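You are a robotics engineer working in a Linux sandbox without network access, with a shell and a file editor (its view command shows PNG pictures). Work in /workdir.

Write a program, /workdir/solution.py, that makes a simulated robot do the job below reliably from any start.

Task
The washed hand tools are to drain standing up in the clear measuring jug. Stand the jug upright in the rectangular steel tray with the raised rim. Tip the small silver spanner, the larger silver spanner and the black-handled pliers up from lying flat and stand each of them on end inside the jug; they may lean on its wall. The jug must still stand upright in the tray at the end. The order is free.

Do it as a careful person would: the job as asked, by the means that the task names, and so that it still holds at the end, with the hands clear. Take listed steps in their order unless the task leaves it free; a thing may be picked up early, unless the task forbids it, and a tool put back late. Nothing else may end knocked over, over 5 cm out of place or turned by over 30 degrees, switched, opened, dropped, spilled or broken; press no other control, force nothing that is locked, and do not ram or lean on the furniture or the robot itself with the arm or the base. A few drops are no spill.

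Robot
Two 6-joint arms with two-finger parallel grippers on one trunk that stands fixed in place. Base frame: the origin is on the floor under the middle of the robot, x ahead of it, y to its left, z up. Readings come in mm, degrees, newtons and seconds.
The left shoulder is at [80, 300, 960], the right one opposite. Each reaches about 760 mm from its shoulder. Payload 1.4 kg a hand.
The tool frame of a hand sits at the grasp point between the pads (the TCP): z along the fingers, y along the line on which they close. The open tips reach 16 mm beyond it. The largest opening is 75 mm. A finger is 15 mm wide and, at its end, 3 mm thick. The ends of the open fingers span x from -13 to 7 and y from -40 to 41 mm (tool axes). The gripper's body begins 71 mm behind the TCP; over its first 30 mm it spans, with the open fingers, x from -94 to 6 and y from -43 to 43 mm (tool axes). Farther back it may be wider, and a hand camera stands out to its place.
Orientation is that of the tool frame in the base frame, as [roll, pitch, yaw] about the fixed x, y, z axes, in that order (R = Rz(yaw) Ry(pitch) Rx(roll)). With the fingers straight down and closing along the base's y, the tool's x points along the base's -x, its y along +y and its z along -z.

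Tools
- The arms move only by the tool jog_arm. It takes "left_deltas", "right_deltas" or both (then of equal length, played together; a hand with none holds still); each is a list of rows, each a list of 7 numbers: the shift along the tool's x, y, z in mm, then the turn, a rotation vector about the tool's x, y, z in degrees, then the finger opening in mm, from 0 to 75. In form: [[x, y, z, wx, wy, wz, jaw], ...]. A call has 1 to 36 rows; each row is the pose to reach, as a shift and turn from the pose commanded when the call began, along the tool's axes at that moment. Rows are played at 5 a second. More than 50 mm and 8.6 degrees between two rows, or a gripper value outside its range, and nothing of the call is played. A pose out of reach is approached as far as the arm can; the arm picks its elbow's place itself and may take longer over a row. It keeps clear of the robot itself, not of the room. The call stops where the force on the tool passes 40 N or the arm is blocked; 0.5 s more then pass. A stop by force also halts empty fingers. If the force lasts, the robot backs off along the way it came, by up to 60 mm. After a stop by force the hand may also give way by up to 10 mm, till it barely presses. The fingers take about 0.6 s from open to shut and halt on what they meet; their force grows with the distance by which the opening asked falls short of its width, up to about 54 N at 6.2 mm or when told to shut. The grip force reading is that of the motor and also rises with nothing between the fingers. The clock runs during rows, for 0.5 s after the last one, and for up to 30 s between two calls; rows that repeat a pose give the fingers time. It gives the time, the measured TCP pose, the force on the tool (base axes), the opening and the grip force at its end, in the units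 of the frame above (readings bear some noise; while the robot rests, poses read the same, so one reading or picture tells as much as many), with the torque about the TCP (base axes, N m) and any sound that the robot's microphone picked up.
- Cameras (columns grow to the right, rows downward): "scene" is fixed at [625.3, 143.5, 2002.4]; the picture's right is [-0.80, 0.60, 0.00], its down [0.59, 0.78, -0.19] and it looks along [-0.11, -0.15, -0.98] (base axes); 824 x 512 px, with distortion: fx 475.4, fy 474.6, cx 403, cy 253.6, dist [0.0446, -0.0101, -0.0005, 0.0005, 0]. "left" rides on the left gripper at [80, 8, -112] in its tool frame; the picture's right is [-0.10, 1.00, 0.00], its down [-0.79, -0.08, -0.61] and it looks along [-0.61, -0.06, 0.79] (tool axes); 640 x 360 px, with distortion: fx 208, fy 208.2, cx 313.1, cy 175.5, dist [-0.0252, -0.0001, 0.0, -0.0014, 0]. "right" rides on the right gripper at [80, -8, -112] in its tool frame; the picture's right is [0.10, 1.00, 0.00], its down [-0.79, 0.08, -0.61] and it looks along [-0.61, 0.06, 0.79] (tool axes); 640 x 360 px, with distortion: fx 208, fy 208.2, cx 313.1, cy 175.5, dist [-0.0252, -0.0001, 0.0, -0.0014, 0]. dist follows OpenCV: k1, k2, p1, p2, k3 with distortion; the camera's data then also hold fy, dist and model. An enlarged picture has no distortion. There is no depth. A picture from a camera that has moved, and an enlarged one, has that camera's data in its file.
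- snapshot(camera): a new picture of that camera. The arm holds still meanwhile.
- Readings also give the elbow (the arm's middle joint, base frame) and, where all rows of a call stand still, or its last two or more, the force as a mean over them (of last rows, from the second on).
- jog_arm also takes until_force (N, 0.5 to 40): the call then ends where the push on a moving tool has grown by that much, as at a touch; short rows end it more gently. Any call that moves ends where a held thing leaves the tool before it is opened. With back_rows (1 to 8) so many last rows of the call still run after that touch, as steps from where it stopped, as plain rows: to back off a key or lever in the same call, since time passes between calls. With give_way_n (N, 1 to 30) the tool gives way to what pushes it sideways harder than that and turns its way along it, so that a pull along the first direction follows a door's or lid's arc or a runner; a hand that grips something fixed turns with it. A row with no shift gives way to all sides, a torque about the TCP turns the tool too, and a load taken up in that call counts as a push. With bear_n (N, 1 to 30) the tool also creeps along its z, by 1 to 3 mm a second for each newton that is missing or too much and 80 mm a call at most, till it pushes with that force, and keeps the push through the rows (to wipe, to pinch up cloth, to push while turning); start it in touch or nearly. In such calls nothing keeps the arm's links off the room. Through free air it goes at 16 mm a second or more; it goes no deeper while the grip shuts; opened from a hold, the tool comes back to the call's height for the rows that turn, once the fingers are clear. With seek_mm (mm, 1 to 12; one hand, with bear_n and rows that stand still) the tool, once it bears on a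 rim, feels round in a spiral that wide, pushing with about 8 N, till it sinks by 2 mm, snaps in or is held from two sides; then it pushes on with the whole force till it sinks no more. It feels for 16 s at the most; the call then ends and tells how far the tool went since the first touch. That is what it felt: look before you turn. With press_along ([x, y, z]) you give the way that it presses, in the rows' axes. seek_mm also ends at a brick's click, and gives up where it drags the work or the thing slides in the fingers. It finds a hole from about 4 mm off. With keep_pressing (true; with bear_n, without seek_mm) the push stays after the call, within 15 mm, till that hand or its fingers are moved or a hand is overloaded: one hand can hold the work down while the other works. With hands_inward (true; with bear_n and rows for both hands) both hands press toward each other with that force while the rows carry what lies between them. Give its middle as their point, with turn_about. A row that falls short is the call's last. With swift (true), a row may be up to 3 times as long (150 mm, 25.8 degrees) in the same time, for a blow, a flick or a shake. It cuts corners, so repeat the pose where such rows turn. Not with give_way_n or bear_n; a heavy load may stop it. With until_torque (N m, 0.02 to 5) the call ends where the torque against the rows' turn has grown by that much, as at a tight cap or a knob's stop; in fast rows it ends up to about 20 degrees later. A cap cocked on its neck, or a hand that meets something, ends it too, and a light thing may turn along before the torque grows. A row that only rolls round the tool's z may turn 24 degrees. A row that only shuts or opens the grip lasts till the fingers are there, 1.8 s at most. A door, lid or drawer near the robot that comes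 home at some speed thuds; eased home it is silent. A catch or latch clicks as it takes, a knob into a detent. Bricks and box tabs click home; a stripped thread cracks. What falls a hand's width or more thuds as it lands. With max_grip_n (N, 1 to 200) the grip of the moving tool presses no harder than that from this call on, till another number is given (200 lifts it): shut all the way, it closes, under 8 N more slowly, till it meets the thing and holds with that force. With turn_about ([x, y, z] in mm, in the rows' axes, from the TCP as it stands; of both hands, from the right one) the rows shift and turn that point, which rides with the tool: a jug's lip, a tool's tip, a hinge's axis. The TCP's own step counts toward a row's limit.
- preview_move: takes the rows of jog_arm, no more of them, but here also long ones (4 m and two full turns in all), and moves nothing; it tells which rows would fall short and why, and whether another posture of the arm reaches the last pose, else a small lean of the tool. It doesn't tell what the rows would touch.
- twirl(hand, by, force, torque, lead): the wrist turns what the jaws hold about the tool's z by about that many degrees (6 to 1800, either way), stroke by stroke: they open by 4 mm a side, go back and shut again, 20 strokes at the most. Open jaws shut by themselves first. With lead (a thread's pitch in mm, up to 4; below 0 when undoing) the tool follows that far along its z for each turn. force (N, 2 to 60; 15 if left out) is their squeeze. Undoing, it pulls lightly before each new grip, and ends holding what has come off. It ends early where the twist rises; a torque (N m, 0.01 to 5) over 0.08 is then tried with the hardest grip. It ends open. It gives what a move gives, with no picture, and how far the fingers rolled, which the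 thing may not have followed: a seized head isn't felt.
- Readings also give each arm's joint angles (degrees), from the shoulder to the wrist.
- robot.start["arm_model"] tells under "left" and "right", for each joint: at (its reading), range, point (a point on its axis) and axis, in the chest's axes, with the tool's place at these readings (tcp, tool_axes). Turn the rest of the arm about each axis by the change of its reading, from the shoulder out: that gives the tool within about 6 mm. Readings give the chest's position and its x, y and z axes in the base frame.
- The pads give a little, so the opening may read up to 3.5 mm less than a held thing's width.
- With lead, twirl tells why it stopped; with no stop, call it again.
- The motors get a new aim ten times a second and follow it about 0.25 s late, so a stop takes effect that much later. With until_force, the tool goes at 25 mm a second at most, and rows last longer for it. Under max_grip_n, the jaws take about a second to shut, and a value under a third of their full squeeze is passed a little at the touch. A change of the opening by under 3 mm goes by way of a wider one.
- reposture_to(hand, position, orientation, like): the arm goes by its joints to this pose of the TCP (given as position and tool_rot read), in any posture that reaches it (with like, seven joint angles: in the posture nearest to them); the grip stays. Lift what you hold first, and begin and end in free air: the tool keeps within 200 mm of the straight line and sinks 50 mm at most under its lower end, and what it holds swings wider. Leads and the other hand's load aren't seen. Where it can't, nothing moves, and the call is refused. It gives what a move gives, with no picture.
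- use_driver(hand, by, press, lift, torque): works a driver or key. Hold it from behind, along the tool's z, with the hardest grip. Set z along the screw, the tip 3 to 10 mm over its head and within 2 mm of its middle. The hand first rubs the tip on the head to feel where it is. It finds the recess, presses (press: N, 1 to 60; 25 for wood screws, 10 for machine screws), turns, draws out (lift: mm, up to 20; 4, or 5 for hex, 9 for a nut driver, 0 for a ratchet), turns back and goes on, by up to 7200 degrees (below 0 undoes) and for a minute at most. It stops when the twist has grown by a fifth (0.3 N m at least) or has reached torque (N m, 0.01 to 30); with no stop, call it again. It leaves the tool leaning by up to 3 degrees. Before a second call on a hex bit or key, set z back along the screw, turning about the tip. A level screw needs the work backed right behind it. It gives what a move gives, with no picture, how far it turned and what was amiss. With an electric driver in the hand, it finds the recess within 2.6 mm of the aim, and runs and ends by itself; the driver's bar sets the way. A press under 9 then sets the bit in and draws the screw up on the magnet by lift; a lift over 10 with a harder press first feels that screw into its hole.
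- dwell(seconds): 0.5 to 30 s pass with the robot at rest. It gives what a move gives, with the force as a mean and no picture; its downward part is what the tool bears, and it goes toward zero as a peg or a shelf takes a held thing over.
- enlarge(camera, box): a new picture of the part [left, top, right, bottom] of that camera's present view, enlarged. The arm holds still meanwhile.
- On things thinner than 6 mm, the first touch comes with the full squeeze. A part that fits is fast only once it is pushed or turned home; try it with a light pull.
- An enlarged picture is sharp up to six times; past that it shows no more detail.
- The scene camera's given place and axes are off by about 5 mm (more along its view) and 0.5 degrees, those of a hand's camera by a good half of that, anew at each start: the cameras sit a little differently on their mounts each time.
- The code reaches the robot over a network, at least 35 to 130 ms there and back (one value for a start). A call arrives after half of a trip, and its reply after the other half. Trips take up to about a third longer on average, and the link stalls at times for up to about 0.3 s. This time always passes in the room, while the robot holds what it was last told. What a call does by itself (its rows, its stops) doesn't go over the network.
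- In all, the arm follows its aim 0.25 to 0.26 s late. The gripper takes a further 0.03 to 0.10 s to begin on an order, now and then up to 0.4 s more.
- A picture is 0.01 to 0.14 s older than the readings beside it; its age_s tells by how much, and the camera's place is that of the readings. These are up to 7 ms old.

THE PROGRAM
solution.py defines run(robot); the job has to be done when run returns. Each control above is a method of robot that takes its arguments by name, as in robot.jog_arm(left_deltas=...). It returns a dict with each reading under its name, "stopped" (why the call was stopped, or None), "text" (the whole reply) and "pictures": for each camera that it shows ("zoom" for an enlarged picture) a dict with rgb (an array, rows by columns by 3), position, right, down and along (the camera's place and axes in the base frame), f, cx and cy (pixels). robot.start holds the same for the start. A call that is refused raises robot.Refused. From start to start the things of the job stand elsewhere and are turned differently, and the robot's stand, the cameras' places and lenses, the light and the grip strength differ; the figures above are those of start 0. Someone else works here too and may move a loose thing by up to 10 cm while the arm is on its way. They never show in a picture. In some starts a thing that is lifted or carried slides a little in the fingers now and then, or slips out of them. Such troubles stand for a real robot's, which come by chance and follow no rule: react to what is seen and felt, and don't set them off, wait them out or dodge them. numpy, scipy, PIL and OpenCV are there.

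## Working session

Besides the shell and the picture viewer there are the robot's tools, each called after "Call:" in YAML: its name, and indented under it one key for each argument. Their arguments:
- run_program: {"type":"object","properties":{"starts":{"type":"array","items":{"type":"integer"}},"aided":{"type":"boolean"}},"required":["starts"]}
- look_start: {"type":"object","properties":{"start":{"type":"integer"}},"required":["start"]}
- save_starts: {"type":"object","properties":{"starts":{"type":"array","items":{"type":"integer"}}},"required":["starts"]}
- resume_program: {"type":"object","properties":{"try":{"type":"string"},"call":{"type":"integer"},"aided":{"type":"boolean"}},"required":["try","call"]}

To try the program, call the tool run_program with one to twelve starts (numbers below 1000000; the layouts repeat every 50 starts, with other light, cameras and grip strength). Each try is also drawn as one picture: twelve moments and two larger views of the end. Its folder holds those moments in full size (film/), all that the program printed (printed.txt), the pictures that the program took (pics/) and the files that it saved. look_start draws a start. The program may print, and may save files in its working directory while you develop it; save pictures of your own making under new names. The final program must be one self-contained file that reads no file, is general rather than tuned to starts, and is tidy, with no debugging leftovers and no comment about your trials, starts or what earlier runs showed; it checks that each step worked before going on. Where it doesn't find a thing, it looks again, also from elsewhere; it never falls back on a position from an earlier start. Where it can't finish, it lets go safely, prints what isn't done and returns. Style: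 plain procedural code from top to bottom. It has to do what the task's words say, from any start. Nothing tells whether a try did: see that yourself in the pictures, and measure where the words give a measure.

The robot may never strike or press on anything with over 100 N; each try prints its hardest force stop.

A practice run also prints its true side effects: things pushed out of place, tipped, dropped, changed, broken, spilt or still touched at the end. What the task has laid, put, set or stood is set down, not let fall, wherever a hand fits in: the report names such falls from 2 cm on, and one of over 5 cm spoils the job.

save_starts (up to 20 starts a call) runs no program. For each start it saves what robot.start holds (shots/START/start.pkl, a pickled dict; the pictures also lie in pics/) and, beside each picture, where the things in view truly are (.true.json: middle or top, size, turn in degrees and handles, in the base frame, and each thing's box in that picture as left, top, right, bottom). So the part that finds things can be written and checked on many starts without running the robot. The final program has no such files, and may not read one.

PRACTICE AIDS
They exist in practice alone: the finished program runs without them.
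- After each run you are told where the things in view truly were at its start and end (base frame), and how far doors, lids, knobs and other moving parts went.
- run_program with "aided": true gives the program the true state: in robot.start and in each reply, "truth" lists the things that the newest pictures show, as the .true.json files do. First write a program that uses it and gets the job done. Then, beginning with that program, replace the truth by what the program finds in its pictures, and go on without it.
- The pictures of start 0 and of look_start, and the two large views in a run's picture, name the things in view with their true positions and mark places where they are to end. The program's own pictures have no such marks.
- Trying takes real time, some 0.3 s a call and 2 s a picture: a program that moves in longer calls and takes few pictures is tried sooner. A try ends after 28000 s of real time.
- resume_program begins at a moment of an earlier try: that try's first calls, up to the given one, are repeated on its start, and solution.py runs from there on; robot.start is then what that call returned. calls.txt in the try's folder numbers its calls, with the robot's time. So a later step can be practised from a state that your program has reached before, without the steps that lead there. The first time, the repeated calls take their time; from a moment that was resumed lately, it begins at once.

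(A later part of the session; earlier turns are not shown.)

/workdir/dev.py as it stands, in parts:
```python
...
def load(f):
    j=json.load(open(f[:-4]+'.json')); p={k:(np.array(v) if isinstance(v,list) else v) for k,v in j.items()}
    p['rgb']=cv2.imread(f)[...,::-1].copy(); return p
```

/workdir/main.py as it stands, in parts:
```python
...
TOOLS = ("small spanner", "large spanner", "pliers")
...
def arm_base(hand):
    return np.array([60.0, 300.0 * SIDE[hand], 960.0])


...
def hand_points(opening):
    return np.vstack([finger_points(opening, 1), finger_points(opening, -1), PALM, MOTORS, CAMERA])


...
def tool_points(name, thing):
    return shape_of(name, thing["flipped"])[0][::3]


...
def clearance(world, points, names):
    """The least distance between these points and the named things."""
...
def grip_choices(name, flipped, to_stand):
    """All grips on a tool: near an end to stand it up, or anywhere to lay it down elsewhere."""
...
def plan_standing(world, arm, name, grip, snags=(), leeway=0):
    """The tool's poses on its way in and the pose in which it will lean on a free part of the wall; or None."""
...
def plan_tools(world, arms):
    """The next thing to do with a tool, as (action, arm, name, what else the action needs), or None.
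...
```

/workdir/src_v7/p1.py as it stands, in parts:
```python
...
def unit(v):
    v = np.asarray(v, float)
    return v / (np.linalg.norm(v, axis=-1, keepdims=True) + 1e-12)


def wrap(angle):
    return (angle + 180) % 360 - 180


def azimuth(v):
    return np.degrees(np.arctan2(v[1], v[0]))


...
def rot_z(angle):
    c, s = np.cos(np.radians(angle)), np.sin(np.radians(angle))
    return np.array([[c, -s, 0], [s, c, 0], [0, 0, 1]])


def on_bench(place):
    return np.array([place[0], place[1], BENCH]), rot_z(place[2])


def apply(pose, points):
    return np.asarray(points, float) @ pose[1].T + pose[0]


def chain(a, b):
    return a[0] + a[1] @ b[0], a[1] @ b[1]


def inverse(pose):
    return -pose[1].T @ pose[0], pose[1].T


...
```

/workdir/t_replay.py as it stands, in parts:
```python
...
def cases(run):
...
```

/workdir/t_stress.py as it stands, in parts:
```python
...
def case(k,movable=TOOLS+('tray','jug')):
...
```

```bash
cd /workdir; cat src/p4.py; cat t_replay.py; cat t_tilts.py; cat dev_solution.py; cat devwrap.py
```

```text
# ---------------------------------------------------------------- room to move

def box_distance(points, low, high):
    beyond = np.maximum(np.array(low) - points, points - np.array(high))
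    return np.linalg.norm(np.maximum(beyond, 0), axis=1) + np.minimum(beyond.max(1), 0)


def jug_distance(points, place):
    """Distances from the jug's wall, handle and spout."""
    p = apply(inverse(on_bench(place)), points) - TRAY_FLOOR * UP
    radius = np.interp(p[:, 2], [0, JUG_HEIGHT], [JUG_BASE, JUG_RIM])
    wall = np.hypot(np.hypot(p[:, 0], p[:, 1]) - radius, np.maximum(p[:, 2] - JUG_HEIGHT, 0))
    handle, spout = box_distance(p, (60, -11, 28), (101, 11, 138)), box_distance(p, (-72, -14, 125), (-60, 14, 145))
    return np.minimum.reduce([wall, handle, spout])


def tray_distance(points, place):
    """Distances from the tray's rim."""
    p = apply(inverse(on_bench(place)), points)
    aside = box_distance(p[:, :2], 2 - TRAY_HALF, TRAY_HALF - 2)
    return np.hypot(aside, np.maximum(p[:, 2] - TRAY_HEIGHT, 0)) - 3


def tool_points(name, thing):
    return shape_of(name, thing["flipped"])[0][::3]


def tool_distance(points, name, thing, pose):
    return cKDTree(tool_points(name, thing)).query(apply(inverse(pose), points), distance_upper_bound=80)[0].min() - 3


def clearance(world, points, names):
    """The least distance between these points and the named things."""
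    things, least = world["things"], 999.0
    for name in names:
        if name in TOOLS and name in things:
            least = min(least, tool_distance(points, name, things[name], on_bench(things[name]["place"])))
        elif name in world["standing"] and "jug" in things:
            thing = world["standing"][name]
            pose = chain(on_bench(things["jug"]["place"]), thing["pose"])
            least = min(least, tool_distance(points, name, thing, pose))
        elif name in things:
            least = min(least, (jug_distance if name == "jug" else tray_distance)(points, things[name]["place"]).min())
    return least


def wrist_room(world, arm, pose):
    """The least distance between the jug, with its tools, and the wrist's motor, which juts out square to the hand."""
    wrist = apply(pose, -TCP)
    out = unit(np.cross(pose[1][:, 2], np.cross(UP, wrist - arm_base(arm["hand"]))))
    return clearance(world, wrist + np.outer((0, 20, 40, 62, 85), out), ["jug", *world["standing"]]) - 31


def all_but(*names):
    return [name for name in OUTLINES if name not in names]


def open_space(world, points, floor, names):
    """The least distance from the things, from a level and from the back and the ends of the bench."""
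    back = box_distance(points, (world["edge"] + 420, -2000, 0), (2000, 2000, BENCH + 300))
    ends = box_distance(np.abs(points), (world["edge"], 720, 0), (2000, 2000, BENCH + 100))
    return min(clearance(world, points, names), points[:, 2].min() - floor, back.min(), ends.min())


# ---------------------------------------------------------------- moving an arm

def eased(start, path):
    """The same path with shorter steps at its ends, so that the soft joints swing less."""
    speeds = np.minimum(1, np.minimum(np.arange(1, len(path) + 5), np.arange(len(path) + 4, 0, -1)) / 5)
    along = np.cumsum(speeds) / speeds.sum() * len(path)
    return np.stack([np.interp(along, np.arange(len(path) + 1), joint) for joint in np.vstack([start, path]).T], 1)


def play(robot, arm, path, opening=None):
    """Moves the arm through these joint angles; False where it was stopped on the way."""
    hand = arm["hand"]
    arm["jaw"] = arm["jaw"] if opening is None else float(opening)
    while len(path):
        back = inverse(forward(hand, arm["aim"]))
        turned = [np.linalg.norm(turn_vector(back[1] @ forward(hand, q)[1])) > 130 for q in path[:32]]
        count = (turned + [True]).index(True)
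        part, path = eased(arm["aim"], path[:count]) if count > 1 else path[:1], path[count:]
        steps = [chain(back, forward(hand, q)) for q in part]
        rows = [[*map(float, p), *map(float, turn_vector(R)), arm["jaw"]] for p, R in steps]
        arm["reply"], arm["aim"] = robot.jog_arm(**{hand + "_deltas": rows}), part[-1]
        if arm["reply"]["stopped"]:
            arm["aim"] = read_joints(arm)
            return False
    return True


def joint_steps(hand, start, goal, step=35):
    """Joint angles from the start to the goal, so close that the hand makes short, even steps."""
    poses = [forward(hand, q) for q in np.linspace(start, goal, 9)]
    need = max(max(np.linalg.norm(a[0] - b[0]) / step, np.linalg.norm(turn_vector(a[1].T @ b[1])) / 6)
               for a, b in zip(poses, poses[1:]))
    return list(np.linspace(start, goal, int(8 * need) + 2)[1:])


def steps_through(arm, waypoints, step=35):
    waypoints = [arm["aim"], *waypoints]
    legs = [(a, b) for a, b in zip(waypoints, waypoints[1:]) if np.abs(a - b).max() > 0.01]
    return [q for a, b in legs for q in joint_steps(arm["hand"], a, b, step)] or [waypoints[-1]]


def within_reach(arm, pose, most=60):
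    """The pose itself or, where the arm needs it, the pose with the fingers leaning outward."""
    axis = unit(np.cross(pose[0] - arm_base(arm["hand"]), UP))
    for lean in range(most):
        leaning = pose[0], turn(axis * lean) @ pose[1]
        if slack(arm, leaning) > 0.5:
            return leaning
    return None


def aimed_pose(arm):
    return true_pose(arm, arm["aim"])


def poses_between(start, goal, count):
    twist = turn_vector(goal[1] @ start[1].T)
    return [(start[0] + t * (goal[0] - start[0]), turn(t * twist) @ start[1]) for t in np.arange(1, count + 1) / count]


def follow(robot, arm, poses, step=20, opening=None):
    """Moves the hand through these poses; False where one is out of reach or the move was stopped."""
    poses = [within_reach(arm, pose) for pose in poses]
    if any(pose is None for pose in poses):
        return False
    return play(robot, arm, steps_through(arm, [joints_for(arm, pose) for pose in poses], step), opening)


def move(robot, arm, pose, step=20, opening=None):
    """Moves the hand to a pose along a straight line."""
    start = aimed_pose(arm)
    count = int(np.linalg.norm(pose[0] - start[0]) / step) + 1
    return follow(robot, arm, poses_between(start, pose, count), step + 1, opening)


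def move_by(robot, arm, shift, step=20):
    return move(robot, arm, shifted(aimed_pose(arm), shift), step)


def grip_width(arm):
    return arm["reply"][arm["hand"] + "_grip_width"]


def holding(arm):
    return arm["jaw"] == 0 and grip_width(arm) > 2.5


def set_jaws(robot, arm, opening):
    play(robot, arm, [arm["aim"]], opening)


def lag(arm):
    """Where the hand is, counted from where it was told to be."""
    return hand_pose(arm)[0] - aimed_pose(arm)[0]


def lower_to_touch(robot, arm, lowest, press, highest=np.inf):
    """Goes down in short steps till the hand stays so far above its command; False where it felt nothing.

    Above the highest place for a touch, only a firm stop counts: the joints' friction feels like a light one.
    """
    heights = [hand_pose(arm)[0][2]]
    while heights[-1] > lowest and lag(arm)[2] < press + 12 and move_by(robot, arm, -4 * UP):
        heights.append(hand_pose(arm)[0][2])
        if len(heights) > 2 and heights[-3] - heights[-1] < 3 and lag(arm)[2] > press and heights[-1] < highest:
            return True
    return lag(arm)[2] >= press + 12


def let_go(robot, arm):
    """Sets down whatever the hand still holds, right where it is, and lifts the hand off it."""
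    if holding(arm):
        lower_to_touch(robot, arm, BENCH, 6)
        set_jaws(robot, arm, 40)
        move_by(robot, arm, 65 * UP, 12)


def route(world, arm, goal, floor, load):
    """Waypoints to the goal on which the hand and its load stay clear, raised no more than needed."""
    points = np.vstack([hand_points(arm["jaw"]), *([load[1]] if load else [])])
    names = all_but(load[0]) if load else all_but()

    def room_at(pose):
        return min(open_space(world, apply(pose, points), floor, names), wrist_room(world, arm, pose))

    ends = [true_pose(arm, q) for q in (arm["aim"], goal)]
    end_room = [room_at(pose) for pose in ends]

    def shortfall(q):
        pose = true_pose(arm, q)
        near_ends = [room - 6 + 0.25 * np.linalg.norm(pose[0] - end[0]) for room, end in zip(end_room, ends)]
        return min(45 if load else 30, *near_ends) - room_at(pose)

    raises, raising = (0, 6, 12, 20, 30, 42, 60, 80), np.array([0, 0.6, 0.7, 0, 0, 0])
    best = np.inf, None
    for first, last in sorted(((a, b) for a in raises for b in raises), key=sum):
        waypoints = [np.maximum(q - up * raising, JOINT_LOW + 1) for q, up in ((arm["aim"], first), (goal, last))]
        worst = max(shortfall(q) for q in steps_through(arm, waypoints + [goal]))
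        best = min(best, (worst, waypoints + [goal]), key=lambda b: b[0])
        if worst <= 0:
            break
    return best[1]


def travel(robot, world, arm, pose, floor=BENCH, load=None, opening=None):
    """Takes the hand to a pose round the things; a load is (name, its points in the tool frame)."""
    pose = within_reach(arm, pose)
    if pose is None:
        return False
    waypoints = route(world, arm, joints_for(arm, pose), floor, load)
    return play(robot, arm, steps_through(arm, waypoints, 25 if load else 40), opening)


def settle_parked(robot, arm):
    """Sets the arm's command to the parked pose outright, which clears any error left by a stop."""
    position, R = forward(arm["hand"], PARKED)
    angles = Rotation.from_matrix(R).as_euler("xyz", degrees=True)
    arm["reply"] = robot.reposture_to(hand=arm["hand"], position=position.tolist(), orientation=angles.tolist())
    arm["aim"] = PARKED


def park(robot, world, arm):
    """Takes the empty hand up and out of the scene camera's view of the bench."""
    if arm["aim"] is not PARKED:
        travel(robot, world, arm, true_pose(arm, PARKED), BENCH + JUG_HEIGHT)
        settle_parked(robot, arm)


def clear_hands(robot, world):
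    for arm in world["arms"].values():
        let_go(robot, arm)
    for arm in sorted(world["arms"].values(), key=lambda arm: arm["jaw"]):
        park(robot, world, arm)


def first_parking(robot, arms):
    rows = [[10 * i, 0, -30 * i, 0, 0, 0, 75] for i in range(1, 5)]
    for hand, arm in arms.items():
        if robot.start[hand + "_position"][2] < BENCH + 100:
            robot.jog_arm(**{hand + "_deltas": rows})
        settle_parked(robot, arm)


import re,sys,glob
from main import *
import main
def cases(run):
    L=open(run+'/log.txt').read().split('\n'); A={h:new_arm(h) for h in SIDE}; T={}; out=[]; fl={}
    for l in L:
        m=re.match(r'CAL (\w+) \[(.*?)\] \[(.*?)\]',l)
        if m: A[m[1]]['offsets']=np.array(m[2].split(),float); A[m[1]]['shift']=np.array(m[3].split(),float)
        m=re.match(r'refine\(pic (jug|tray) .*-> \(([\d.]+),\[(.*?)\]',l)
        if m and float(m[2])>.3: T[m[1]]=np.array(m[3].split(),float)
        m=re.match(r'seen_from_hand\(\w+ ([a-z ]+) \{.*flipped:(\w+)',l)
        if m: fl[m[1]]=m[2]=='True'; J=dict(T)
        m=re.match(r'put_in_jug\((\w+) ([a-z ]+) grip\(a(\S+) b(\S+) \[(.*?)\].*-> None',l)
        if m:
            p=np.array(m[5].split(),float); g=min((g for g in grip_choices(m[2],fl[m[2]],True) if g['tilt']==int(m[3]) and g['roll']==int(m[4])),key=lambda g:np.linalg.norm(g['pose'][0]-p))
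            out.append((A[m[1]],m[2],fl[m[2]],g,J))
    return out
def describe(run):
    w={'things':{},'standing':{}}; o=[]
    for arm,n,f,g,J in cases(run):
        w['things']={k:{'place':v,'flipped':False} for k,v in J.items()}; th=w['things'][n]={'place':np.array([0,0,0.]),'flipped':f}
        plan=main.plan_standing(w,arm,n,g) or main.plan_standing(w,arm,n,g,(),4)
        if not plan: o.append(n[0]+' none'); continue
        way,rest=plan; pts=tool_points(n,th); hand=apply(g['pose'],hand_points(32)); jug=on_bench(J['jug'])[0]
        up=lambda P: P[1]@unit(g['top']-g['foot']); outward=azimuth(jug-arm_base(arm['hand'])); foot=apply(way[-1],g['foot'])-jug
        h=azimuth(up(rest)); lean=lambda P: np.degrees(np.arcsin(up(P)@rot_z(h)[:,0]))
        s=f"{n[0]} as{wrap(h-outward):.0f} ah{foot@rot_z(h)[:,0]:.0f} L{lean(way[0]):.0f}>{lean(way[-1]):.0f}>{lean(rest):.0f}"
        if w['standing']:
            st=['small spanner'] if 'small spanner' in w['standing'] else list(w['standing'])
            c=lambda P,x: min(99,clearance(w,apply(P,x),st))
            s+=f" way{min(c(P,pts) for P in way):.0f} end{c(way[-1],pts):.0f} rest{c(rest,pts):.0f} hand{min(c(P,hand) for P in way):.0f}"
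        o.append(s); th['pose']=chain(inverse(on_bench(J['jug'])),rest); w['standing'][n]=th
    return ' | '.join(o)
if __name__=='__main__':
    for run in sorted(sum((glob.glob(f'runs/{p}*') for p in sys.argv[1:]),[])): print(run[5:].replace('start',''),describe(run))
import re,sys,glob
for r in sorted(sum((glob.glob(f'runs/{p}*') for p in sys.argv[1:]),[])):
    try: L=open(r+'/log.txt').read().split('\n')
    except: continue
    last={}; out=[]; jug0=None; at=None
    for i,l in enumerate(L):
        if l.startswith('  #') and ('enlarge' in l or 'snapshot' in l):
            for m in re.finditer(r'(jug|small|large|pliers)\[(-?\d+),(-?\d+),(-?\d+)\]y(-?\d+)t(\d+)z(-?\d+)',l): last[m[1]]=[int(v) for v in m.groups()[1:]]
        if l.startswith('still_there') and 'jug' in l: jug0=list(last.get('jug',[0,0]))
        if l.startswith('lower_into_jug'):
            short=l.split('->')[1].split()[0]; e=[x for x in L[i-3:i] if ' err ' in x]; at=re.search(r'at \[(.*?)\]',e[-1])[1].split()[2] if e else '?'
        if l.startswith('put_in_jug') and '-> None' in l:
            m=re.search(r'\((\w+) (\w+).*grip\((a\S+ b\S+) \[ *(\S+)',l); t=lambda k: min(last[k][4],180-last[k][4]) if k in last and last[k][2]>930 else '-'
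            out.append(f"{m[1][0]}:{m[2][0]} {m[3].replace(' ','')} x{m[4].split('.')[0]} s{short[:4].rstrip('.')} z{at[:4]} j{last['jug'][0]-jug0[0]},{last['jug'][1]-jug0[1]} [{t('small')} {t('large')} {t('pliers')}]")
    print(r[5:].replace('start',''),' | '.join(out))
import sys
sys.path.insert(0,'/workdir')
import devwrap, main
devwrap.trace('refine','find_edge','calibrate','calibrate_hand','plan_jug','move_jug','lower_to_touch','survey','plan_pick','plan_relay','plan_passing','plan_rake','pick_up','lay_down','rake','stand_in_jug','touch_bench','seen_from_hand','still_there','change_in_jug','lower_into_jug','put_in_jug','look_around','carry_jug','best_find')
import collect; collect.install()
def run(robot):
    main.run(devwrap.wrap(robot))
"""dev logging around main's functions"""
import sys,time,pickle,builtins,functools
sys.path.insert(0,'/workdir')
import numpy as np, main
np.set_printoptions(precision=1,suppress=True,linewidth=220)
def log(*a):
    with open('log.txt','a') as f: builtins.print(*a,file=f)
def short(x,d=0):
    if isinstance(x,(float,np.floating)): return f'{x:.2f}'
    if isinstance(x,np.ndarray): return str(x).replace('  ',' ') if x.size<=7 else '.'
    if isinstance(x,dict):
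        if 'rgb' in x: return 'pic'
        if 'things' in x: return ''
        if 'hand' in x: return x['hand']
        if 'tilt' in x: return f"grip(a{x['tilt']} b{x['roll']} {x['pose'][0]})"
        return '{'+','.join(f'{k}:{short(v)}' for k,v in x.items())+'}'
    if isinstance(x,(tuple,list)): return '('+','.join(short(v) for v in x[:6])+')' if len(x)<7 else '..'
    if isinstance(x,(str,int,bool,np.bool_,np.integer)) or x is None: return str(x)
    return ''
def trace(*names):
    for n in names:
        if not hasattr(main,n): continue
        def w(*a,_f=getattr(main,n),_n=n,**k):
            t=time.process_time(); r=_f(*a,**k)
            if _n=='calibrate': log('CAL',a[0]['hand'],a[0]['offsets'],a[0]['shift'],short(r)); return r
            log(f'{_n}({" ".join(filter(None,map(short,a)))[:150]}) -> {short(r)[:260]} [{time.process_time()-t:.1f}s]'); return r
        setattr(main,n,w)
def truth(r):
    o={}
    for x in r.get('truth',[]):
        n={'measuring jug':'jug','circlip pliers':'pliers','drying tray':'tray'}.get(x['name'])
        if x['name']=='spanner': n='small' if max(x['size'])<160 else 'large'
        if n and 'centre' in x: o[n]=x
    return o
def tshort(r): return ' '.join(f"{k}{[int(v) for v in x['centre']]}y{x['yaw']:.0f}t{x['tilt']}z{int(x['foot_top_z'][0])}".replace(' ','') for k,x in truth(r).items())
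class Robot:
    def __init__(s,r,keep=False): s.r=r; s.start=r.start; s.Refused=r.Refused; s.n=0; s.arms={}; s.pics=[]; s.keep=keep
    def __getattr__(s,name):
        f=getattr(s.r,name)
        def w(**k):
            r=f(**k); s.n+=1; s.last=r
            if name=='jog_arm':
                h='left' if 'left_deltas' in k else 'right'; rows=k[h+'_deltas']; e=''
                a=s.arms.get(h)
                if a and a['aim'] is not None:
                    row=np.array(rows[-1]); p,R=main.chain(main.forward(h,a['aim']),(row[:3],main.turn(row[3:6])))
                    pm,Rm=np.array(r[h+'_position']),main.Rotation.from_euler('xyz',r[h+'_tool_rot'],degrees=True).as_matrix(); e=f"err {pm-p} {main.turn_vector(Rm@R.T)} at {main.hand_pose({**a,'reply':r})[0]}".replace('  ',' ')
                log(f"  #{s.n} t{r['clock']} {h[0]} n{len(rows)} {e} F{r[h+'_force']} w{r[h+'_grip_width']}/{rows[-1][6]:.0f} g{r[h+'_gripper_force']}",r['stopped'] or '',*[(kk,v) for kk,v in r.items() if 'reach' in kk or 'sound' in kk or 'hear' in kk])
            elif name in('snapshot','enlarge'):
                log(f'  #{s.n} {name} {k.get("camera")}',tshort(r))
            else: log(f'  #{s.n} {name}',r['stopped'] or '')
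            return r
        return w
def wrap(robot):
    R=Robot(robot); f=main.new_arm
    def na(h): R.arms[h]=f(h); return R.arms[h]
    main.new_arm=na
    return R
def inhand():
    f=main.stand_in_jug; g=main.lower_into_jug; S={}
    def report(tag):
        robot,world,arm,name,grip=S['a'][:5]
        main.zoom_on(robot,world,'jug',world['things']['jug']['place']); T=truth(robot.last); k=name.split()[0]
        if k not in T or 'jug' not in T: return
        P=main.chain(main.hand_pose(arm),main.inverse(grip['pose'])); x=T[k]; j=T['jug']; th=world['things'][name]
        jt=np.array(j['centre'])[:2]-14*main.rot_z(j['yaw'])[:2,0]; je=world['things']['jug']['place'][:2]
        c=main.apply(P,[0,(18 if k=='pliers' else 0)*(-1 if th['flipped'] else 1),4]); out=main.hand_pose(arm)[1][:,2]*[1,1,0]; out=main.unit(out)
        e=np.r_[np.array(x['centre'])[:2]-jt-(c[:2]-je),x['centre'][2]-c[2]]
        up=P[1]@main.unit(grip['top']-grip['foot']); lean=np.degrees(np.arcsin(up@out)); tp=np.degrees(np.arccos(P[1][2,2])); tt=180-x['tilt'] if th['flipped'] and k=='pliers' else x['tilt']
        foot=main.apply(P,grip['foot'])
        log(f"INHAND {tag} {k} a{grip['tilt']} b{grip['roll']} x{grip['pose'][0][0]:.0f} F{int(th['flipped'])} lean {lean:.0f} tilt pred {tp:.0f} true {x['tilt']} centre err out {e@out:.0f} side {e@np.cross(main.UP,out):.0f} z {e[2]:.0f} foot {(foot[:2]-je)@out[:2]:.0f} az {main.azimuth(out):.0f}")
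    def f2(*a): S['a']=a; return f(*a)
    def g2(*a):
        report('top'); r=g(*a); report('low'); return r
    main.stand_in_jug=f2; main.lower_into_jug=g2
```

```bash
cd /workdir; python t_replay.py 043 040 038; python t_tilts.py 043 040 038; ls runs | tail -30
```

```text
038_27 s as15 ah18 L-10>8>16 | l as-30 ah-16 L-7>14>28 way19 end19 rest15 hand23 | p as15 ah-4 L4>10>16 way14 end14 rest13 hand32
038_28 s as45 ah18 L-8>10>16 | l as-15 ah-16 L4>22>26 way16 end16 rest15 hand18 | p as15 ah-4 L8>8>16 way14 end14 rest-0 hand42
038_29 s as15 ah18 L-8>10>16 | l as-30 ah-16 L-6>18>26 way20 end20 rest17 hand14 | p as0 ah-4 L5>8>16 way15 end15 rest6 hand39
040_73 s as30 ah18 L-8>10>16 | l as-30 ah-16 L1>22>26 way15 end15 rest15 hand18 | p as15 ah-4 L12>12>16 way15 end15 rest14 hand23
040_74 s as0 ah18 L-8>10>16 | l as-45 ah-16 L-10>14>28 way19 end19 rest15 hand21 | p as15 ah-4 L12>12>16 way15 end15 rest7 hand28
040_75 s as30 ah18 L-11>10>16 | l as-30 ah-16 L1>22>26 way15 end15 rest15 hand18 | p as0 ah-4 L12>12>16 way13 end13 rest10 hand16
040_76 l as-30 ah8 L-6>12>20 | p as-30 ah-16 L-7>14>22 way16 end16 rest9 hand33
040_77 s as15 ah18 L-10>8>16 | l as-30 ah-16 L-3>18>26 way20 end20 rest17 hand16 | p as15 ah-4 L4>10>16 way14 end14 rest13 hand32
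040_78 s as45 ah8 L-1>14>20 | l as0 ah-16 L10>22>26 way11 end11 rest10 hand9 | p as15 ah-4 L8>8>16 way5 end5 rest1 hand42
043_200 s as30 ah18 L-11>10>16 | l as-30 ah-16 L-8>16>26 way17 end17 rest15 hand19 | p as0 ah-4 L12>12>16 way15 end15 rest10 hand18
043_201 s as45 ah8 L-11>16>20 | l as-45 ah18 L-10>8>16 way5 end5 rest6 hand31 | p as30 ah-4 L5>8>16 way5 end5 rest3 hand40
043_202 s as0 ah8 L-10>8>20 | l as-15 ah18 L-7>8>16 way-2 end1 rest-0 hand10 | p as15 ah-4 L-4>8>16 way8 end8 rest7 hand33
043_204 s as15 ah18 L-6>12>16 | l as-30 ah-16 L-7>14>26 way21 end21 rest17 hand23 | p as0 ah-4 L2>8>16 way14 end14 rest9 hand40
043_205 s as45 ah18 L-14>10>16 | l as-60 ah18 L-10>8>16 way10 end10 rest11 hand23 | p as-45 ah-4 L10>10>16 way10 end10 rest10 hand52
043_208 s as15 ah18 L-10>8>16 | l as-15 ah-16 L-13>8>28 way25 end25 rest10 hand36 | p as0 ah-4 L3>12>16 way17 end17 rest15 hand21
043_209 s as0 ah18 L-5>10>16 | l as0 ah-16 L-13>8>26 way32 end32 rest2 hand43 | p as15 ah-4 L-5>10>16 way16 end16 rest6 hand34
043_214 s as45 ah8 L-11>16>20 | l as-60 ah18 L-10>8>16 way8 end8 rest9 hand25 | p as15 ah-4 L8>8>18 way4 end4 rest1 hand40
043_216 s as45 ah18 L-14>10>16 | l as-60 ah18 L-16>8>16 way12 end12 rest13 hand22 | p as15 ah-4 L10>10>16 way15 end15 rest9 hand23
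043_217 s as0 ah18 L-8>10>16 | l as-30 ah-4 L-11>10>24 way15 end15 rest8 hand20 | p as15 ah-4 L6>12>16 way15 end15 rest7 hand28
043_218 s as45 ah18 L-14>10>16 | l as-60 ah18 L-16>8>16 way13 end13 rest14 hand24 | p as-30 ah-4 L10>10>16 way9 end9 rest8 hand56
038_27 l:s a30b0 x48 s-1.2 z1026 j0,0 [77 - -] | l:l a18b0 x-59 s-1.3 z1051 j0,0 [77 64 -] | l:p a8b10 x-64 s0.95 z1055 j2,-3 [77 60 62]
038_28 l:s a30b0 x-52 s-2.1 z1029 j0,0 [77 - -] | l:l a24b0 x54 s-4.3 z1040 j0,0 [77 64 -] | l:p a8b-10 x-63 s-1.5 z1060 j0,-1 [78 62 59]
038_29 l:s a30b0 x-52 s0.81 z1032 j0,0 [79 - -] | l:l a18b0 x53 s-1.3 z1046 j0,0 [79 67 -] | l:p a8b-10 x-63 s1.15 z1063 j0,0 [80 63 58]
040_73 l:s a30b0 x48 s-1.7 z1025 j0,0 [75 - -] | l:l a12b0 x51 s-4.5 z1037 j1,0 [75 58 -] | l:p a0b10 x-62 s13.4 z1068 j-1,0 [75 62 56]
040_74 l:s a30b0 x-52 s6.89 z1038 j0,0 [78 - -] | l:l a18b0 x-59 s6.25 z1058 j0,-1 [78 64 -] | l:p a0b10 x-62 s8.00 z1063 j0,0 [77 75 57]
040_75 l:s a30b0 x48 s-0.5 z1026 j0,0 [77 - -] | l:l a12b0 x51 s-2.5 z1039 j0,0 [77 64 -] | l:p a0b10 x-62 s-5.5 z1050 j0,0 [76 64 60]
040_76 l:l a12b0 x51 s3.23 z1050 j0,0 [- 73 -] | l:p a8b10 x-64 s3.73 z1060 j0,1 [- 73 58]
040_77 l:s a30b0 x48 s-2.8 z1024 j0,0 [79 - -] | l:l a12b0 x51 s1.01 z1045 j0,-1 [79 63 -] | l:p a8b10 x-64 s3.45 z1061 j0,1 [80 63 60]
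040_78 l:s a24b0 x-50 s-2.1 z1027 j0,0 [72 - -] | l:l a18b0 x53 s-5.7 z1037 j0,0 [72 62 -] | l:p a8b-10 x-63 s-5.7 z1054 j6,-6 [72 56 59]
043_200 l:s a30b0 x-52 s-2.1 z1029 j0,0 [77 - -] | l:l a24b0 x54 s-5.8 z1043 j0,-1 [77 64 -] | l:p a0b10 x-62 s-4.3 z1051 j0,0 [77 64 59]
043_201 l:s a30b0 x48 s-2.6 z1023 j0,0 [72 - -] | l:l a24b0 x-60 s-1.3 z1054 j0,0 [72 76 -] | l:p a8b-10 x-63 s-0.7 z1061 j-1,0 [72 75 58]
043_202 l:s a24b0 x-66 s2.32 z1048 j0,0 [75 - -] | l:l a18b0 x-59 s7.50 z1062 j0,0 [72 69 -] | l:p a8b-10 x-63 s6.78 z1068 j1,-1 [52 69 58]
043_204 l:s a24b0 x46 s-1.1 z1024 j0,0 [75 - -] | l:l a18b0 x53 s-2.1 z1045 j0,0 [75 63 -] | l:p a8b-10 x-63 s6.76 z1068 j-1,1 [75 58 58]
043_205 l:s a30b0 x-52 s2.84 z1034 j0,0 [79 - -] | l:l a12b0 x-57 s-0.6 z1052 j0,-1 [79 75 -] | l:p a0b-10 x-61 s6.85 z1066 j0,0 [79 75 73]
043_208 l:s a24b0 x-50 s0.69 z1031 j0,0 [79 - -] | l:l a24b0 x-60 s-0.4 z1055 j0,-1 [79 64 -] | l:p a0b10 x-62 s-1.1 z1054 j0,0 [79 65 58]
043_209 l:s a12b0 x-63 s-9.5 z1033 j-7,-2 [81 - -] | l:l a24b0 x54 s-0.5 z1049 j0,0 [56 58 -] | l:p a8b10 x-64 s-2.3 z1055 j0,0 [49 61 60]
043_214 l:s a30b0 x48 s-2.1 z1023 j0,0 [70 - -] | l:l a12b0 x-57 s-2.0 z1051 j0,0 [70 75 -] | l:p a8b0 x-63 s3.19 z1064 j0,1 [70 75 58]
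043_216 l:s a30b0 x-52 s-0.7 z1030 j1,0 [76 - -] | l:l a18b0 x53 s-7.8 z1041 j0,0 [76 73 -] | l:p a8b10 x-64 s0.27 z1058 j-1,0 [76 73 59]
043_217 l:s a24b0 x-50 s-7.3 z1023 j-2,0 [75 - -] | l:l a18b0 x53 s-0.7 z1047 j0,-1 [75 64 -] | l:p a0b10 x-62 s-1.3 z1054 j0,0 [75 64 59]
043_218 l:s a30b0 x48 s-2.6 z1024 j0,0 [75 - -] | l:l a18b0 x53 s-0.4 z1048 j0,0 [75 75 -] | l:p a0b-10 x-61 s5.80 z1065 j0,0 [75 75 74]
036_start29
037_start29
038_start27
038_start28
038_start29
039_start29
040_start73
040_start74
040_start75
040_start76
040_start77
040_start78
041_start76
042_start76
043_start200
043_start201
043_start202
043_start204
043_start205
043_start208
043_start209
043_start214
043_start216
043_start217
043_start218
044_start30
044_start31
044_start32
044_start33
044_start34
```

```bash
cd /workdir; grep -n "^JUG\|^TRAY\|^BENCH" src/p1.py; cat > t_alt.py <<'E'
from t_replay import *
def metrics(w,arm,n,g,th):
    plan=main.plan_standing(w,arm,n,g)
    if not plan: return None
    way,rest=plan[:2]; pts=tool_points(n,th); hand=apply(g['pose'],hand_points(32)); jug=on_bench(w['things']['jug']['place'])[0]
    up=lambda P: P[1]@unit(g['top']-g['foot']); outward=azimuth(jug-arm_base(arm['hand'])); foot=apply(way[-1],g['foot'])-jug
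    h=azimuth(up(rest)); lean=lambda P: np.degrees(np.arcsin(up(P)@rot_z(h)[:,0]))
    s=f"as{wrap(h-outward):.0f} ah{foot@rot_z(h)[:,0]:.0f} L{lean(way[0]):.0f}>{lean(way[-1]):.0f}>{lean(rest):.0f}"
    if w['standing']:
        c=lambda P,x: min(99,clearance(w,apply(P,x),['small spanner']))
        s+=f" way{min(c(P,pts) for P in way):.0f} end{c(way[-1],pts):.0f} rest{c(rest,pts):.0f} hand{min(c(P,hand) for P in way):.0f}"
    return s,rest
for run in ('runs/043_start202','runs/043_start209'):
    w={'things':{},'standing':{}}
    for arm,n,f,g,J in cases(run)[:2]:
        w['things']={k:{'place':v,'flipped':False} for k,v in J.items()}; th=w['things'][n]={'place':np.array([0,0,0.]),'flipped':f}
        print(run,n,J['jug'],np.linalg.norm(J['jug'][:2]-arm_base('left')[:2]))
        for gg in grip_choices(n,f,True):
            m=metrics(w,arm,n,gg,th); print('   ',gg['tilt'],gg['pose'][0][0].round(),m and m[0], '*' if np.allclose(gg['pose'][0],g['pose'][0]) else '')
        rest=metrics(w,arm,n,g,th)[1]; th['pose']=chain(inverse(on_bench(J['jug'])),rest); w['standing'][n]=th
E
python t_alt.py
```

```text
14:BENCH = 900.0
79:JUG_HEIGHT, JUG_RIM, JUG_BASE = 145.0, 59.0, 49.7
80:JUG_FLOOR = 4.0
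81:TRAY_HALF, TRAY_HEIGHT, TRAY_FLOOR = np.array([119.0, 89.0]), 18.0, 4.0
runs/043_start202 small spanner [534.5 -79.4 288.9] 607.5315711960984
    12 -48.0 None 
    18 -49.0 as0 ah18 L-4>14>16 
    24 -51.0 as15 ah8 L-8>10>20 
    30 -52.0 as0 ah-4 L-13>8>26 
    12 44.0 None 
    18 45.0 None 
    24 47.0 as15 ah-4 L-9>12>24 
    30 48.0 as0 ah-16 L-11>10>30 
    12 -64.0 as15 ah8 L-1>14>20 
    18 -65.0 as30 ah18 L-10>8>16 
    24 -67.0 as0 ah8 L-10>8>20 *
    30 -68.0 as0 ah-16 L-13>8>30 
    12 63.0 as15 ah-4 L-3>18>24 
    18 64.0 as30 ah18 L-10>8>16 
    24 66.0 as0 ah8 L-10>8>20 
    30 67.0 as0 ah-16 L-13>8>30 
runs/043_start202 large spanner [534.6 -79.3 288.4] 607.5472409615569
    12 -58.0 as-30 ah-16 L-7>14>28 way15 end15 rest8 hand22 
    18 -59.0 as-15 ah18 L-7>8>16 way-2 end1 rest-0 hand10 *
    24 -61.0 as0 ah-4 L-10>8>24 way10 end10 rest-1 hand33 
    30 -62.0 None 
    12 52.0 as-30 ah-16 L-7>14>26 way17 end17 rest8 hand21 
    18 53.0 as-30 ah-16 L-11>10>26 way17 end17 rest8 hand30 
    24 55.0 as0 ah-16 L-11>10>26 way22 end22 rest3 hand38 
    30 56.0 None 
runs/043_start209 small spanner [654.6  40.5 312.4] 648.7599016585411
    12 -48.0 None 
    18 -49.0 None 
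    24 -51.0 None 
    30 -52.0 None 
    12 44.0 None 
    18 45.0 None 
    24 47.0 None 
    30 48.0 None 
    12 -64.0 as0 ah18 L-5>10>16 *
    18 -65.0 as15 ah-4 L-10>8>26 
    24 -67.0 None 
    30 -68.0 None 
    12 63.0 as15 ah18 L-8>10>16 
    18 64.0 as0 ah8 L-10>8>20 
    24 66.0 None 
    30 67.0 None 
runs/043_start209 large spanner [647.7  39.2 310.3] 642.9680629704714
    12 -58.0 as-30 ah-4 L-10>8>24 way13 end13 rest7 hand26 
    18 -59.0 as0 ah-4 L-10>8>24 way20 end20 rest-1 hand33 
    24 -61.0 None 
    30 -62.0 None 
    12 52.0 as-15 ah8 L-8>10>20 way7 end7 rest-1 hand12 
    18 53.0 as0 ah-16 L-8>10>26 way32 end32 rest2 hand38 
    24 55.0 as0 ah-16 L-13>8>26 way32 end32 rest2 hand43 *
    30 56.0 None 
```

```bash
cd /workdir; cat t_stress.py; cat sub.py; cat hi.py; nproc
```

```text
from t_jug import *
def arms_for(rng,k):
    A={h:new_arm(h) for h in SIDE}
    if k>=20:
        for a in A.values(): a['offsets']=rng.normal(size=6)*[.5,.5,.5,2.5,2,2.5]; a['shift']=rng.normal(size=3)*[9,7,4]
    return A
def solve(w,A):
    o=[]
    for it in range(22):
        waiting=[n for n in TOOLS if n in w['things']]
        if not waiting: return True,o
        p=plan_tools(w,A)
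        if p is None: return False,o+['FAIL',{n:w['things'][n]['place'].round().astype(int).tolist() for n in waiting},w['edge'],w['things']['jug']['place'].round().tolist()]
        act,a,n,r=p; h='R' if a['hand']=='right' else ''
        if act is put_in_jug:
            g=r[0]; P=plan_standing(w,a,n,g)[1]; w['standing'][n]=w['things'].pop(n); w['standing'][n]['pose']=chain(inverse(on_bench(w['things']['jug']['place'])),P); o.append(h+n[0]+(f"b{g['roll']}" if g['roll'] else '')+(f"x{g['pose'][0][0]:.0f}a{g['tilt']}L{g['lean']:.0f}" if n[0]=='s' else ''))
        elif act is relay: o.append(f"{h}{n[0]}:lay({np.linalg.norm(r[1][:2]-w['things'][n]['place'][:2]):.0f})"); w['things'][n]['place']=r[1]
        else: o.append(f"{h}{n[0]}:rake{r[2]}({np.linalg.norm(r[3][:2]-w['things'][n]['place'][:2]):.0f})"); w['things'][n]['place']=r[3]
    return False,o
def case(k,movable=TOOLS+('tray','jug')):
    rng=np.random.default_rng(k); w=layout(k%20); A=arms_for(rng,k); T=w['things']; n=''
    if k%20==3: T['tray']['place']=np.array([636,-96,-74.])
    for m in TOOLS: T[m]['flipped']=bool(rng.integers(2)) and m!='pliers'
    if k>=20:
        n=movable[rng.integers(len(movable))]; p0=T[n]['place']
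        for _ in range(500):
            ang=rng.uniform(0,6.283); p=p0+np.r_[rng.uniform(30,100)*np.array([np.cos(ang),np.sin(ang)]),rng.uniform(-70,70)]
            pts=apply(on_bench(p),shape_of(n,T[n]['flipped'])[0][::2])
            if pts[:,0].min()>w['edge']+8 and clearance(w,pts,all_but(n))>3 and pts[:,0].max()<w['edge']+(340 if n in TOOLS else 320): T[n]['place']=p; break
    for a in nearer_first(A,T['jug']):
        p=plan_jug(w,a)
        if p: T['jug']['place']=p[1]+np.r_[rng.normal(size=2)*5,0]; return w,A,n
    return None,A,(n,T['jug']['place'],T['tray']['place'])
if __name__=='__main__':
    for k in range(int(sys.argv[1]),int(sys.argv[2])):
        t=time.time(); w,A,n=case(k)
        if w is None: print(k,'no jug plan',n); continue
        ok,o=solve(w,A)
        if k<20 or not ok or len(o)>7: print(k,n[:2],ok,*o,f'{time.time()-t:.0f}s',flush=True)
def sub(f,a,b):
    f='/workdir/src/'+f+'.py'; s=open(f).read(); assert s.count(a)==1,(f,a,s.count(a)); open(f,'w').write(s.replace(a,b))
def between(f,a,b,new):
    f='/workdir/src/'+f+'.py'; s=open(f).read(); i=s.index(a); j=s.index(b,i+1) if b else len(s); open(f,'w').write(s[:i]+new+s[j:])
import sys,re
# hi.py run : high level trace
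for run in sys.argv[1:]:
    print('==',run); n=0; last=''
    for l in open(f'runs/{run}/log.txt').read().split('\n'):
        m=re.match(r'  #(\d+)',l)
        if m:
            n=int(m.group(1))
            if 'enlarge' in l: last=l
            if 'stopped' in l: print(n,l[l.index('stopped'):][:90])
            continue
        k=l.split('(')[0].split(' ')[0]
        if k in('refine','survey','lower_to_touch','touch_bench','calibrate_hand','plan_jug','look_around','find_edge','','best_find','carry_jug'): continue
        if l.split('->')[-1].strip().startswith('None') and k not in('put_in_jug','rake','lay_down','move_jug'): continue
        l=re.sub(r'\[\d+\.\ds\]','',l); l=re.sub(r'\[ +','[',l); l=re.sub(' +',' ',l).replace(' spanner','').replace('left ','').replace('flipped:False,','').replace('flipped:True,','F,')
        if k in('put_in_jug','rake','lay_down','move_jug','stand_in_jug','pick_up','lower_into_jug','change_in_jug'): l=k+' ->'+l.split('->')[1]
        if k=='seen_from_hand': l=re.sub(r',fit:.*?\}','',l).replace('seen_from_hand','hover')
        print(n,l[:130])
    print(' '.join(w for w in last.split()[3:] if not w.startswith('tray')))
2
```

```bash
cd /workdir; cat src/p6.py
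```

```text
# ---------------------------------------------------------------- the jug

JUG_LIFT, PINCH_OPENING = 40.0, 50.0


def grasp_turn(heading, tilt, roll):
    """Fingers down, tool x toward the heading; then tilted toward the heading and rolled about it."""
    return rot_z(heading) @ rot_x(roll) @ rot_y(-tilt) @ rot_x(180)


def jug_in_tray(world):
    return "jug" in world["things"] and fits_in_tray(world, world["things"]["jug"]["place"])


def reach_to_spare(arm, pose):
    """The slack of the joints from a little under this pose to a little over it."""
    return min(slack(arm, shifted(pose, height * UP)) for height in (-15, 20))


def pinch_pose(angle, way, tilt):
    """The hand in the jug's frame: a finger on each side of the wall, the tips 21 mm under the rim."""
    taper = np.degrees(np.arctan2(JUG_RIM - JUG_BASE, JUG_HEIGHT))
    R = grasp_turn(90 * way, -tilt, way * taper)
    ahead = (21 * np.tan(np.radians(tilt)) - 11.5 * np.cos(np.radians(tilt))) / 2
    corner = np.array([JUG_RIM - 3, -way * ahead, JUG_HEIGHT - 21])
    return chain((np.zeros(3), rot_z(angle)), (corner - R @ [6.5, 0, 16], R))


def pinches(world, arm):
    """The ways to pinch the jug's wall, as (merit, pinch); steep fingers are the better ones."""
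    jug = on_bench(world["things"]["jug"]["place"])
    found = []
    for angle in (*range(40, 131, 10), *range(-40, -131, -10)):
        for way in (1, -1):
            for tilt in (34, 44, 54, 61, 67, 72):
                pinch = pinch_pose(angle, way, tilt)
                pose = chain(jug, pinch)
                spare = min(10, reach_to_spare(arm, pose))
                if spare > 2:
                    spare = min(spare, clearance(world, apply(pose, PALM), all_but()) - 5,
                                clearance(world, apply(pose, CAMERA), all_but()) - 14,
                                clearance(world, apply(pose, hand_points(PINCH_OPENING)), TOOLS))
                if spare > 2:
                    found.append((spare - 0.25 * max(tilt - 44, 0) - 0.1 * max(abs(abs(angle) - 85) - 25, 0), pinch))
    return found


def settings(world, arm, pinch, yaw):
    """The places in the tray for the jug held so, as (merit, place): central and handy for the tools' arm."""
    tray = on_bench(world["things"]["tray"]["place"])
    tools_side = sum(thing["place"][1] for name, thing in world["things"].items() if name in TOOLS)
    shoulder = arm_base("left" if tools_side >= 0 else "right")
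    own_shoulder, found = arm_base(arm["hand"]), []
    for toward, shift in ((shoulder, 0), (shoulder, 25), (shoulder, 60), (own_shoulder, 20), (own_shoulder, 40)):
        middle = apply(tray, np.clip(shift * unit(toward - tray[0]) @ tray[1], [-42, -14, 0], [42, 14, 0]))
        merit = -0.1 * np.linalg.norm(middle - tray[0]) - 0.2 * max(np.linalg.norm(middle - shoulder) - 625, 0)
        for twist in range(-130, 131, 10):
            place = np.r_[middle[:2], yaw + twist]
            spare = reach_to_spare(arm, chain(on_bench(place), pinch))
            if spare > 2 and middle[0] > min(world["edge"] + 55, tray[0][0] - 1):
                handle = max(abs(wrap(place[2] - azimuth(middle - shoulder))) - 70, 0)
                found.append((merit + min(spare, 10) - 0.06 * handle - 0.02 * abs(twist), place))
    return found


def carry_poses(start, goal, pinch):
    lifted = [shifted(on_bench(place), JUG_LIFT * UP) for place in (start, goal)]
    count = int(max(np.linalg.norm((goal - start)[:2]) / 18, abs(goal[2] - start[2]) / 5)) + 1
    return [chain(pose, pinch) for pose in [lifted[0], *poses_between(*lifted, count)]]


def plan_jug(world, arm):
    """The best pinch and place in the tray, or None."""
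    start = world["things"]["jug"]["place"]
    plans = [(merit + more, pinch, goal) for merit, pinch in pinches(world, arm)
             for more, goal in settings(world, arm, pinch, start[2])]
    for _, pinch, goal in sorted(plans, key=lambda plan: -plan[0]):
        if all(within_reach(arm, pose, 7) for pose in carry_poses(start, goal, pinch)):
            return pinch, goal
    return None


def carry_jug(robot, world, arm, pinch, goal):
    """Sets the pinched jug down in the tray or else back in its place; gives what went wrong, or None."""
    jug, trouble = world["things"]["jug"], None
    grasped = hand_pose(arm)[0][2]
    move_by(robot, arm, JUG_LIFT * UP, 10)
    if holding(arm):
        move_by(robot, arm, (grasped + JUG_LIFT - hand_pose(arm)[0][2]) * UP, 10)
    lead = aimed_pose(arm)[0][2] - BENCH - pinch[0][2] - JUG_LIFT
    way = [shifted(pose, lead * UP) for pose in carry_poses(jug["place"], goal, pinch)]
    arrived = holding(arm) and follow(robot, arm, way[1:])
    if holding(arm) and not (arrived and still_there(robot, world, arm, "tray")):
        trouble = "the tray is no longer where it was seen" if arrived else "the jug met something"
        passed = np.argmin([np.linalg.norm(pose[0] - aimed_pose(arm)[0]) for pose in way])
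        follow(robot, arm, way[passed::-1])
    if holding(arm):
        move_by(robot, arm, (grasped + 14 - hand_pose(arm)[0][2]) * UP, 6)
        lower_to_touch(robot, arm, grasped - 15, 5)
    if not holding(arm):
        return "the jug slipped out of the fingers"
    jug["place"] = jug["place"] if trouble else goal
    return trouble


def move_jug(robot, world, arm, pinch, goal):
    """Takes the jug by its wall into the tray; gives what went wrong, or None."""
    grasp = chain(on_bench(world["things"]["jug"]["place"]), pinch)
    if not travel(robot, world, arm, shifted(grasp, 65 * UP), BENCH + JUG_HEIGHT, opening=PINCH_OPENING):
        return "the hand did not get to the jug"
    if not still_there(robot, world, arm, "jug"):
        return "the jug is no longer where it was seen"
    if move(robot, arm, grasp, 12) and lag(arm)[2] < 13:
        set_jaws(robot, arm, 0)
    trouble = carry_jug(robot, world, arm, pinch, goal) if holding(arm) else "the fingers missed the jug's wall"
    set_jaws(robot, arm, 30)
    move_by(robot, arm, 65 * UP, 12)
    return trouble
```

```bash
cd /workdir; cat > t_stress2.py <<'E'
import main,pickle
from t_stress import *
def solve2(w,A):
    acts=0; C={}; L={}
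    for it in range(22):
        if not [n for n in TOOLS if n in w['things']]: return True,acts,C,L
        p=plan_tools(w,A)
        if p is None: return False,acts,C,L
        act,a,n,r=p
        if act is put_in_jug:
            g=r[0]; way,P=plan_standing(w,a,n,g); pts=tool_points(n,w['things'][n])
            L[n[0]]=np.degrees(np.arccos(P[1][2]@unit(g['top']-g['foot'])))
            if 'small spanner' in w['standing']:
                C[n[0]]=(min(clearance(w,apply(Q,pts),['small spanner']) for Q in way),clearance(w,apply(P,pts),['small spanner']))
            w['standing'][n]=w['things'].pop(n); w['standing'][n]['pose']=chain(inverse(on_bench(w['things']['jug']['place'])),P)
        else: acts+=1; w['things'][n]['place']=r[1] if act is relay else r[3]
    return False,acts,C,L
if __name__=='__main__':
    out={}
    for k in range(int(sys.argv[2]),int(sys.argv[3])):
        w,A,n=case(k)
        if w is not None: out[k]=solve2(w,A)
    pickle.dump(out,open(f'/tmp/st_{sys.argv[1]}_{sys.argv[2]}.pkl','wb'))
E
cat > t_stress2s.py <<'E'
import pickle,glob,sys,numpy as np
for tag in sys.argv[1:]:
    o={}
    for f in glob.glob(f'/tmp/st_{tag}_*.pkl'): o.update(pickle.load(open(f,'rb')))
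    print(tag,len(o),'fail',[k for k,v in o.items() if not v[0]],'extra acts',sum(v[1] for v in o.values()))
    for t in 'lp':
        c=np.array([v[2][t] for v in o.values() if t in v[2]]); print('  ',t,'way<3',(c[:,0]<3).sum(),'<6',(c[:,0]<6).sum(),'rest<3',(c[:,1]<3).sum(),'<6',(c[:,1]<6).sum(),'mean',c.mean(0).round(1))
    print('   lean',{t:(np.mean([v[3][t] for v in o.values() if t in v[3]]).round(1),sum(v[3][t]>21 for v in o.values() if t in v[3])) for t in 'slp'})
E
time (python t_stress2.py base 0 40 & python t_stress2.py base 40 80; wait); python t_stress2s.py base
```

```text
base 80 fail [] extra acts 142
   l way<3 7 <6 16 rest<3 12 <6 16 mean [13.   9.5]
   p way<3 1 <6 16 rest<3 8 <6 25 mean [12.8  8.5]
   lean {'s': (np.float64(17.3), np.int64(3)), 'l': (np.float64(21.2), np.int64(40)), 'p': (np.float64(17.2), np.int64(12))}
real	1m35.788s
user	3m4.951s
sys	0m0.072s
```

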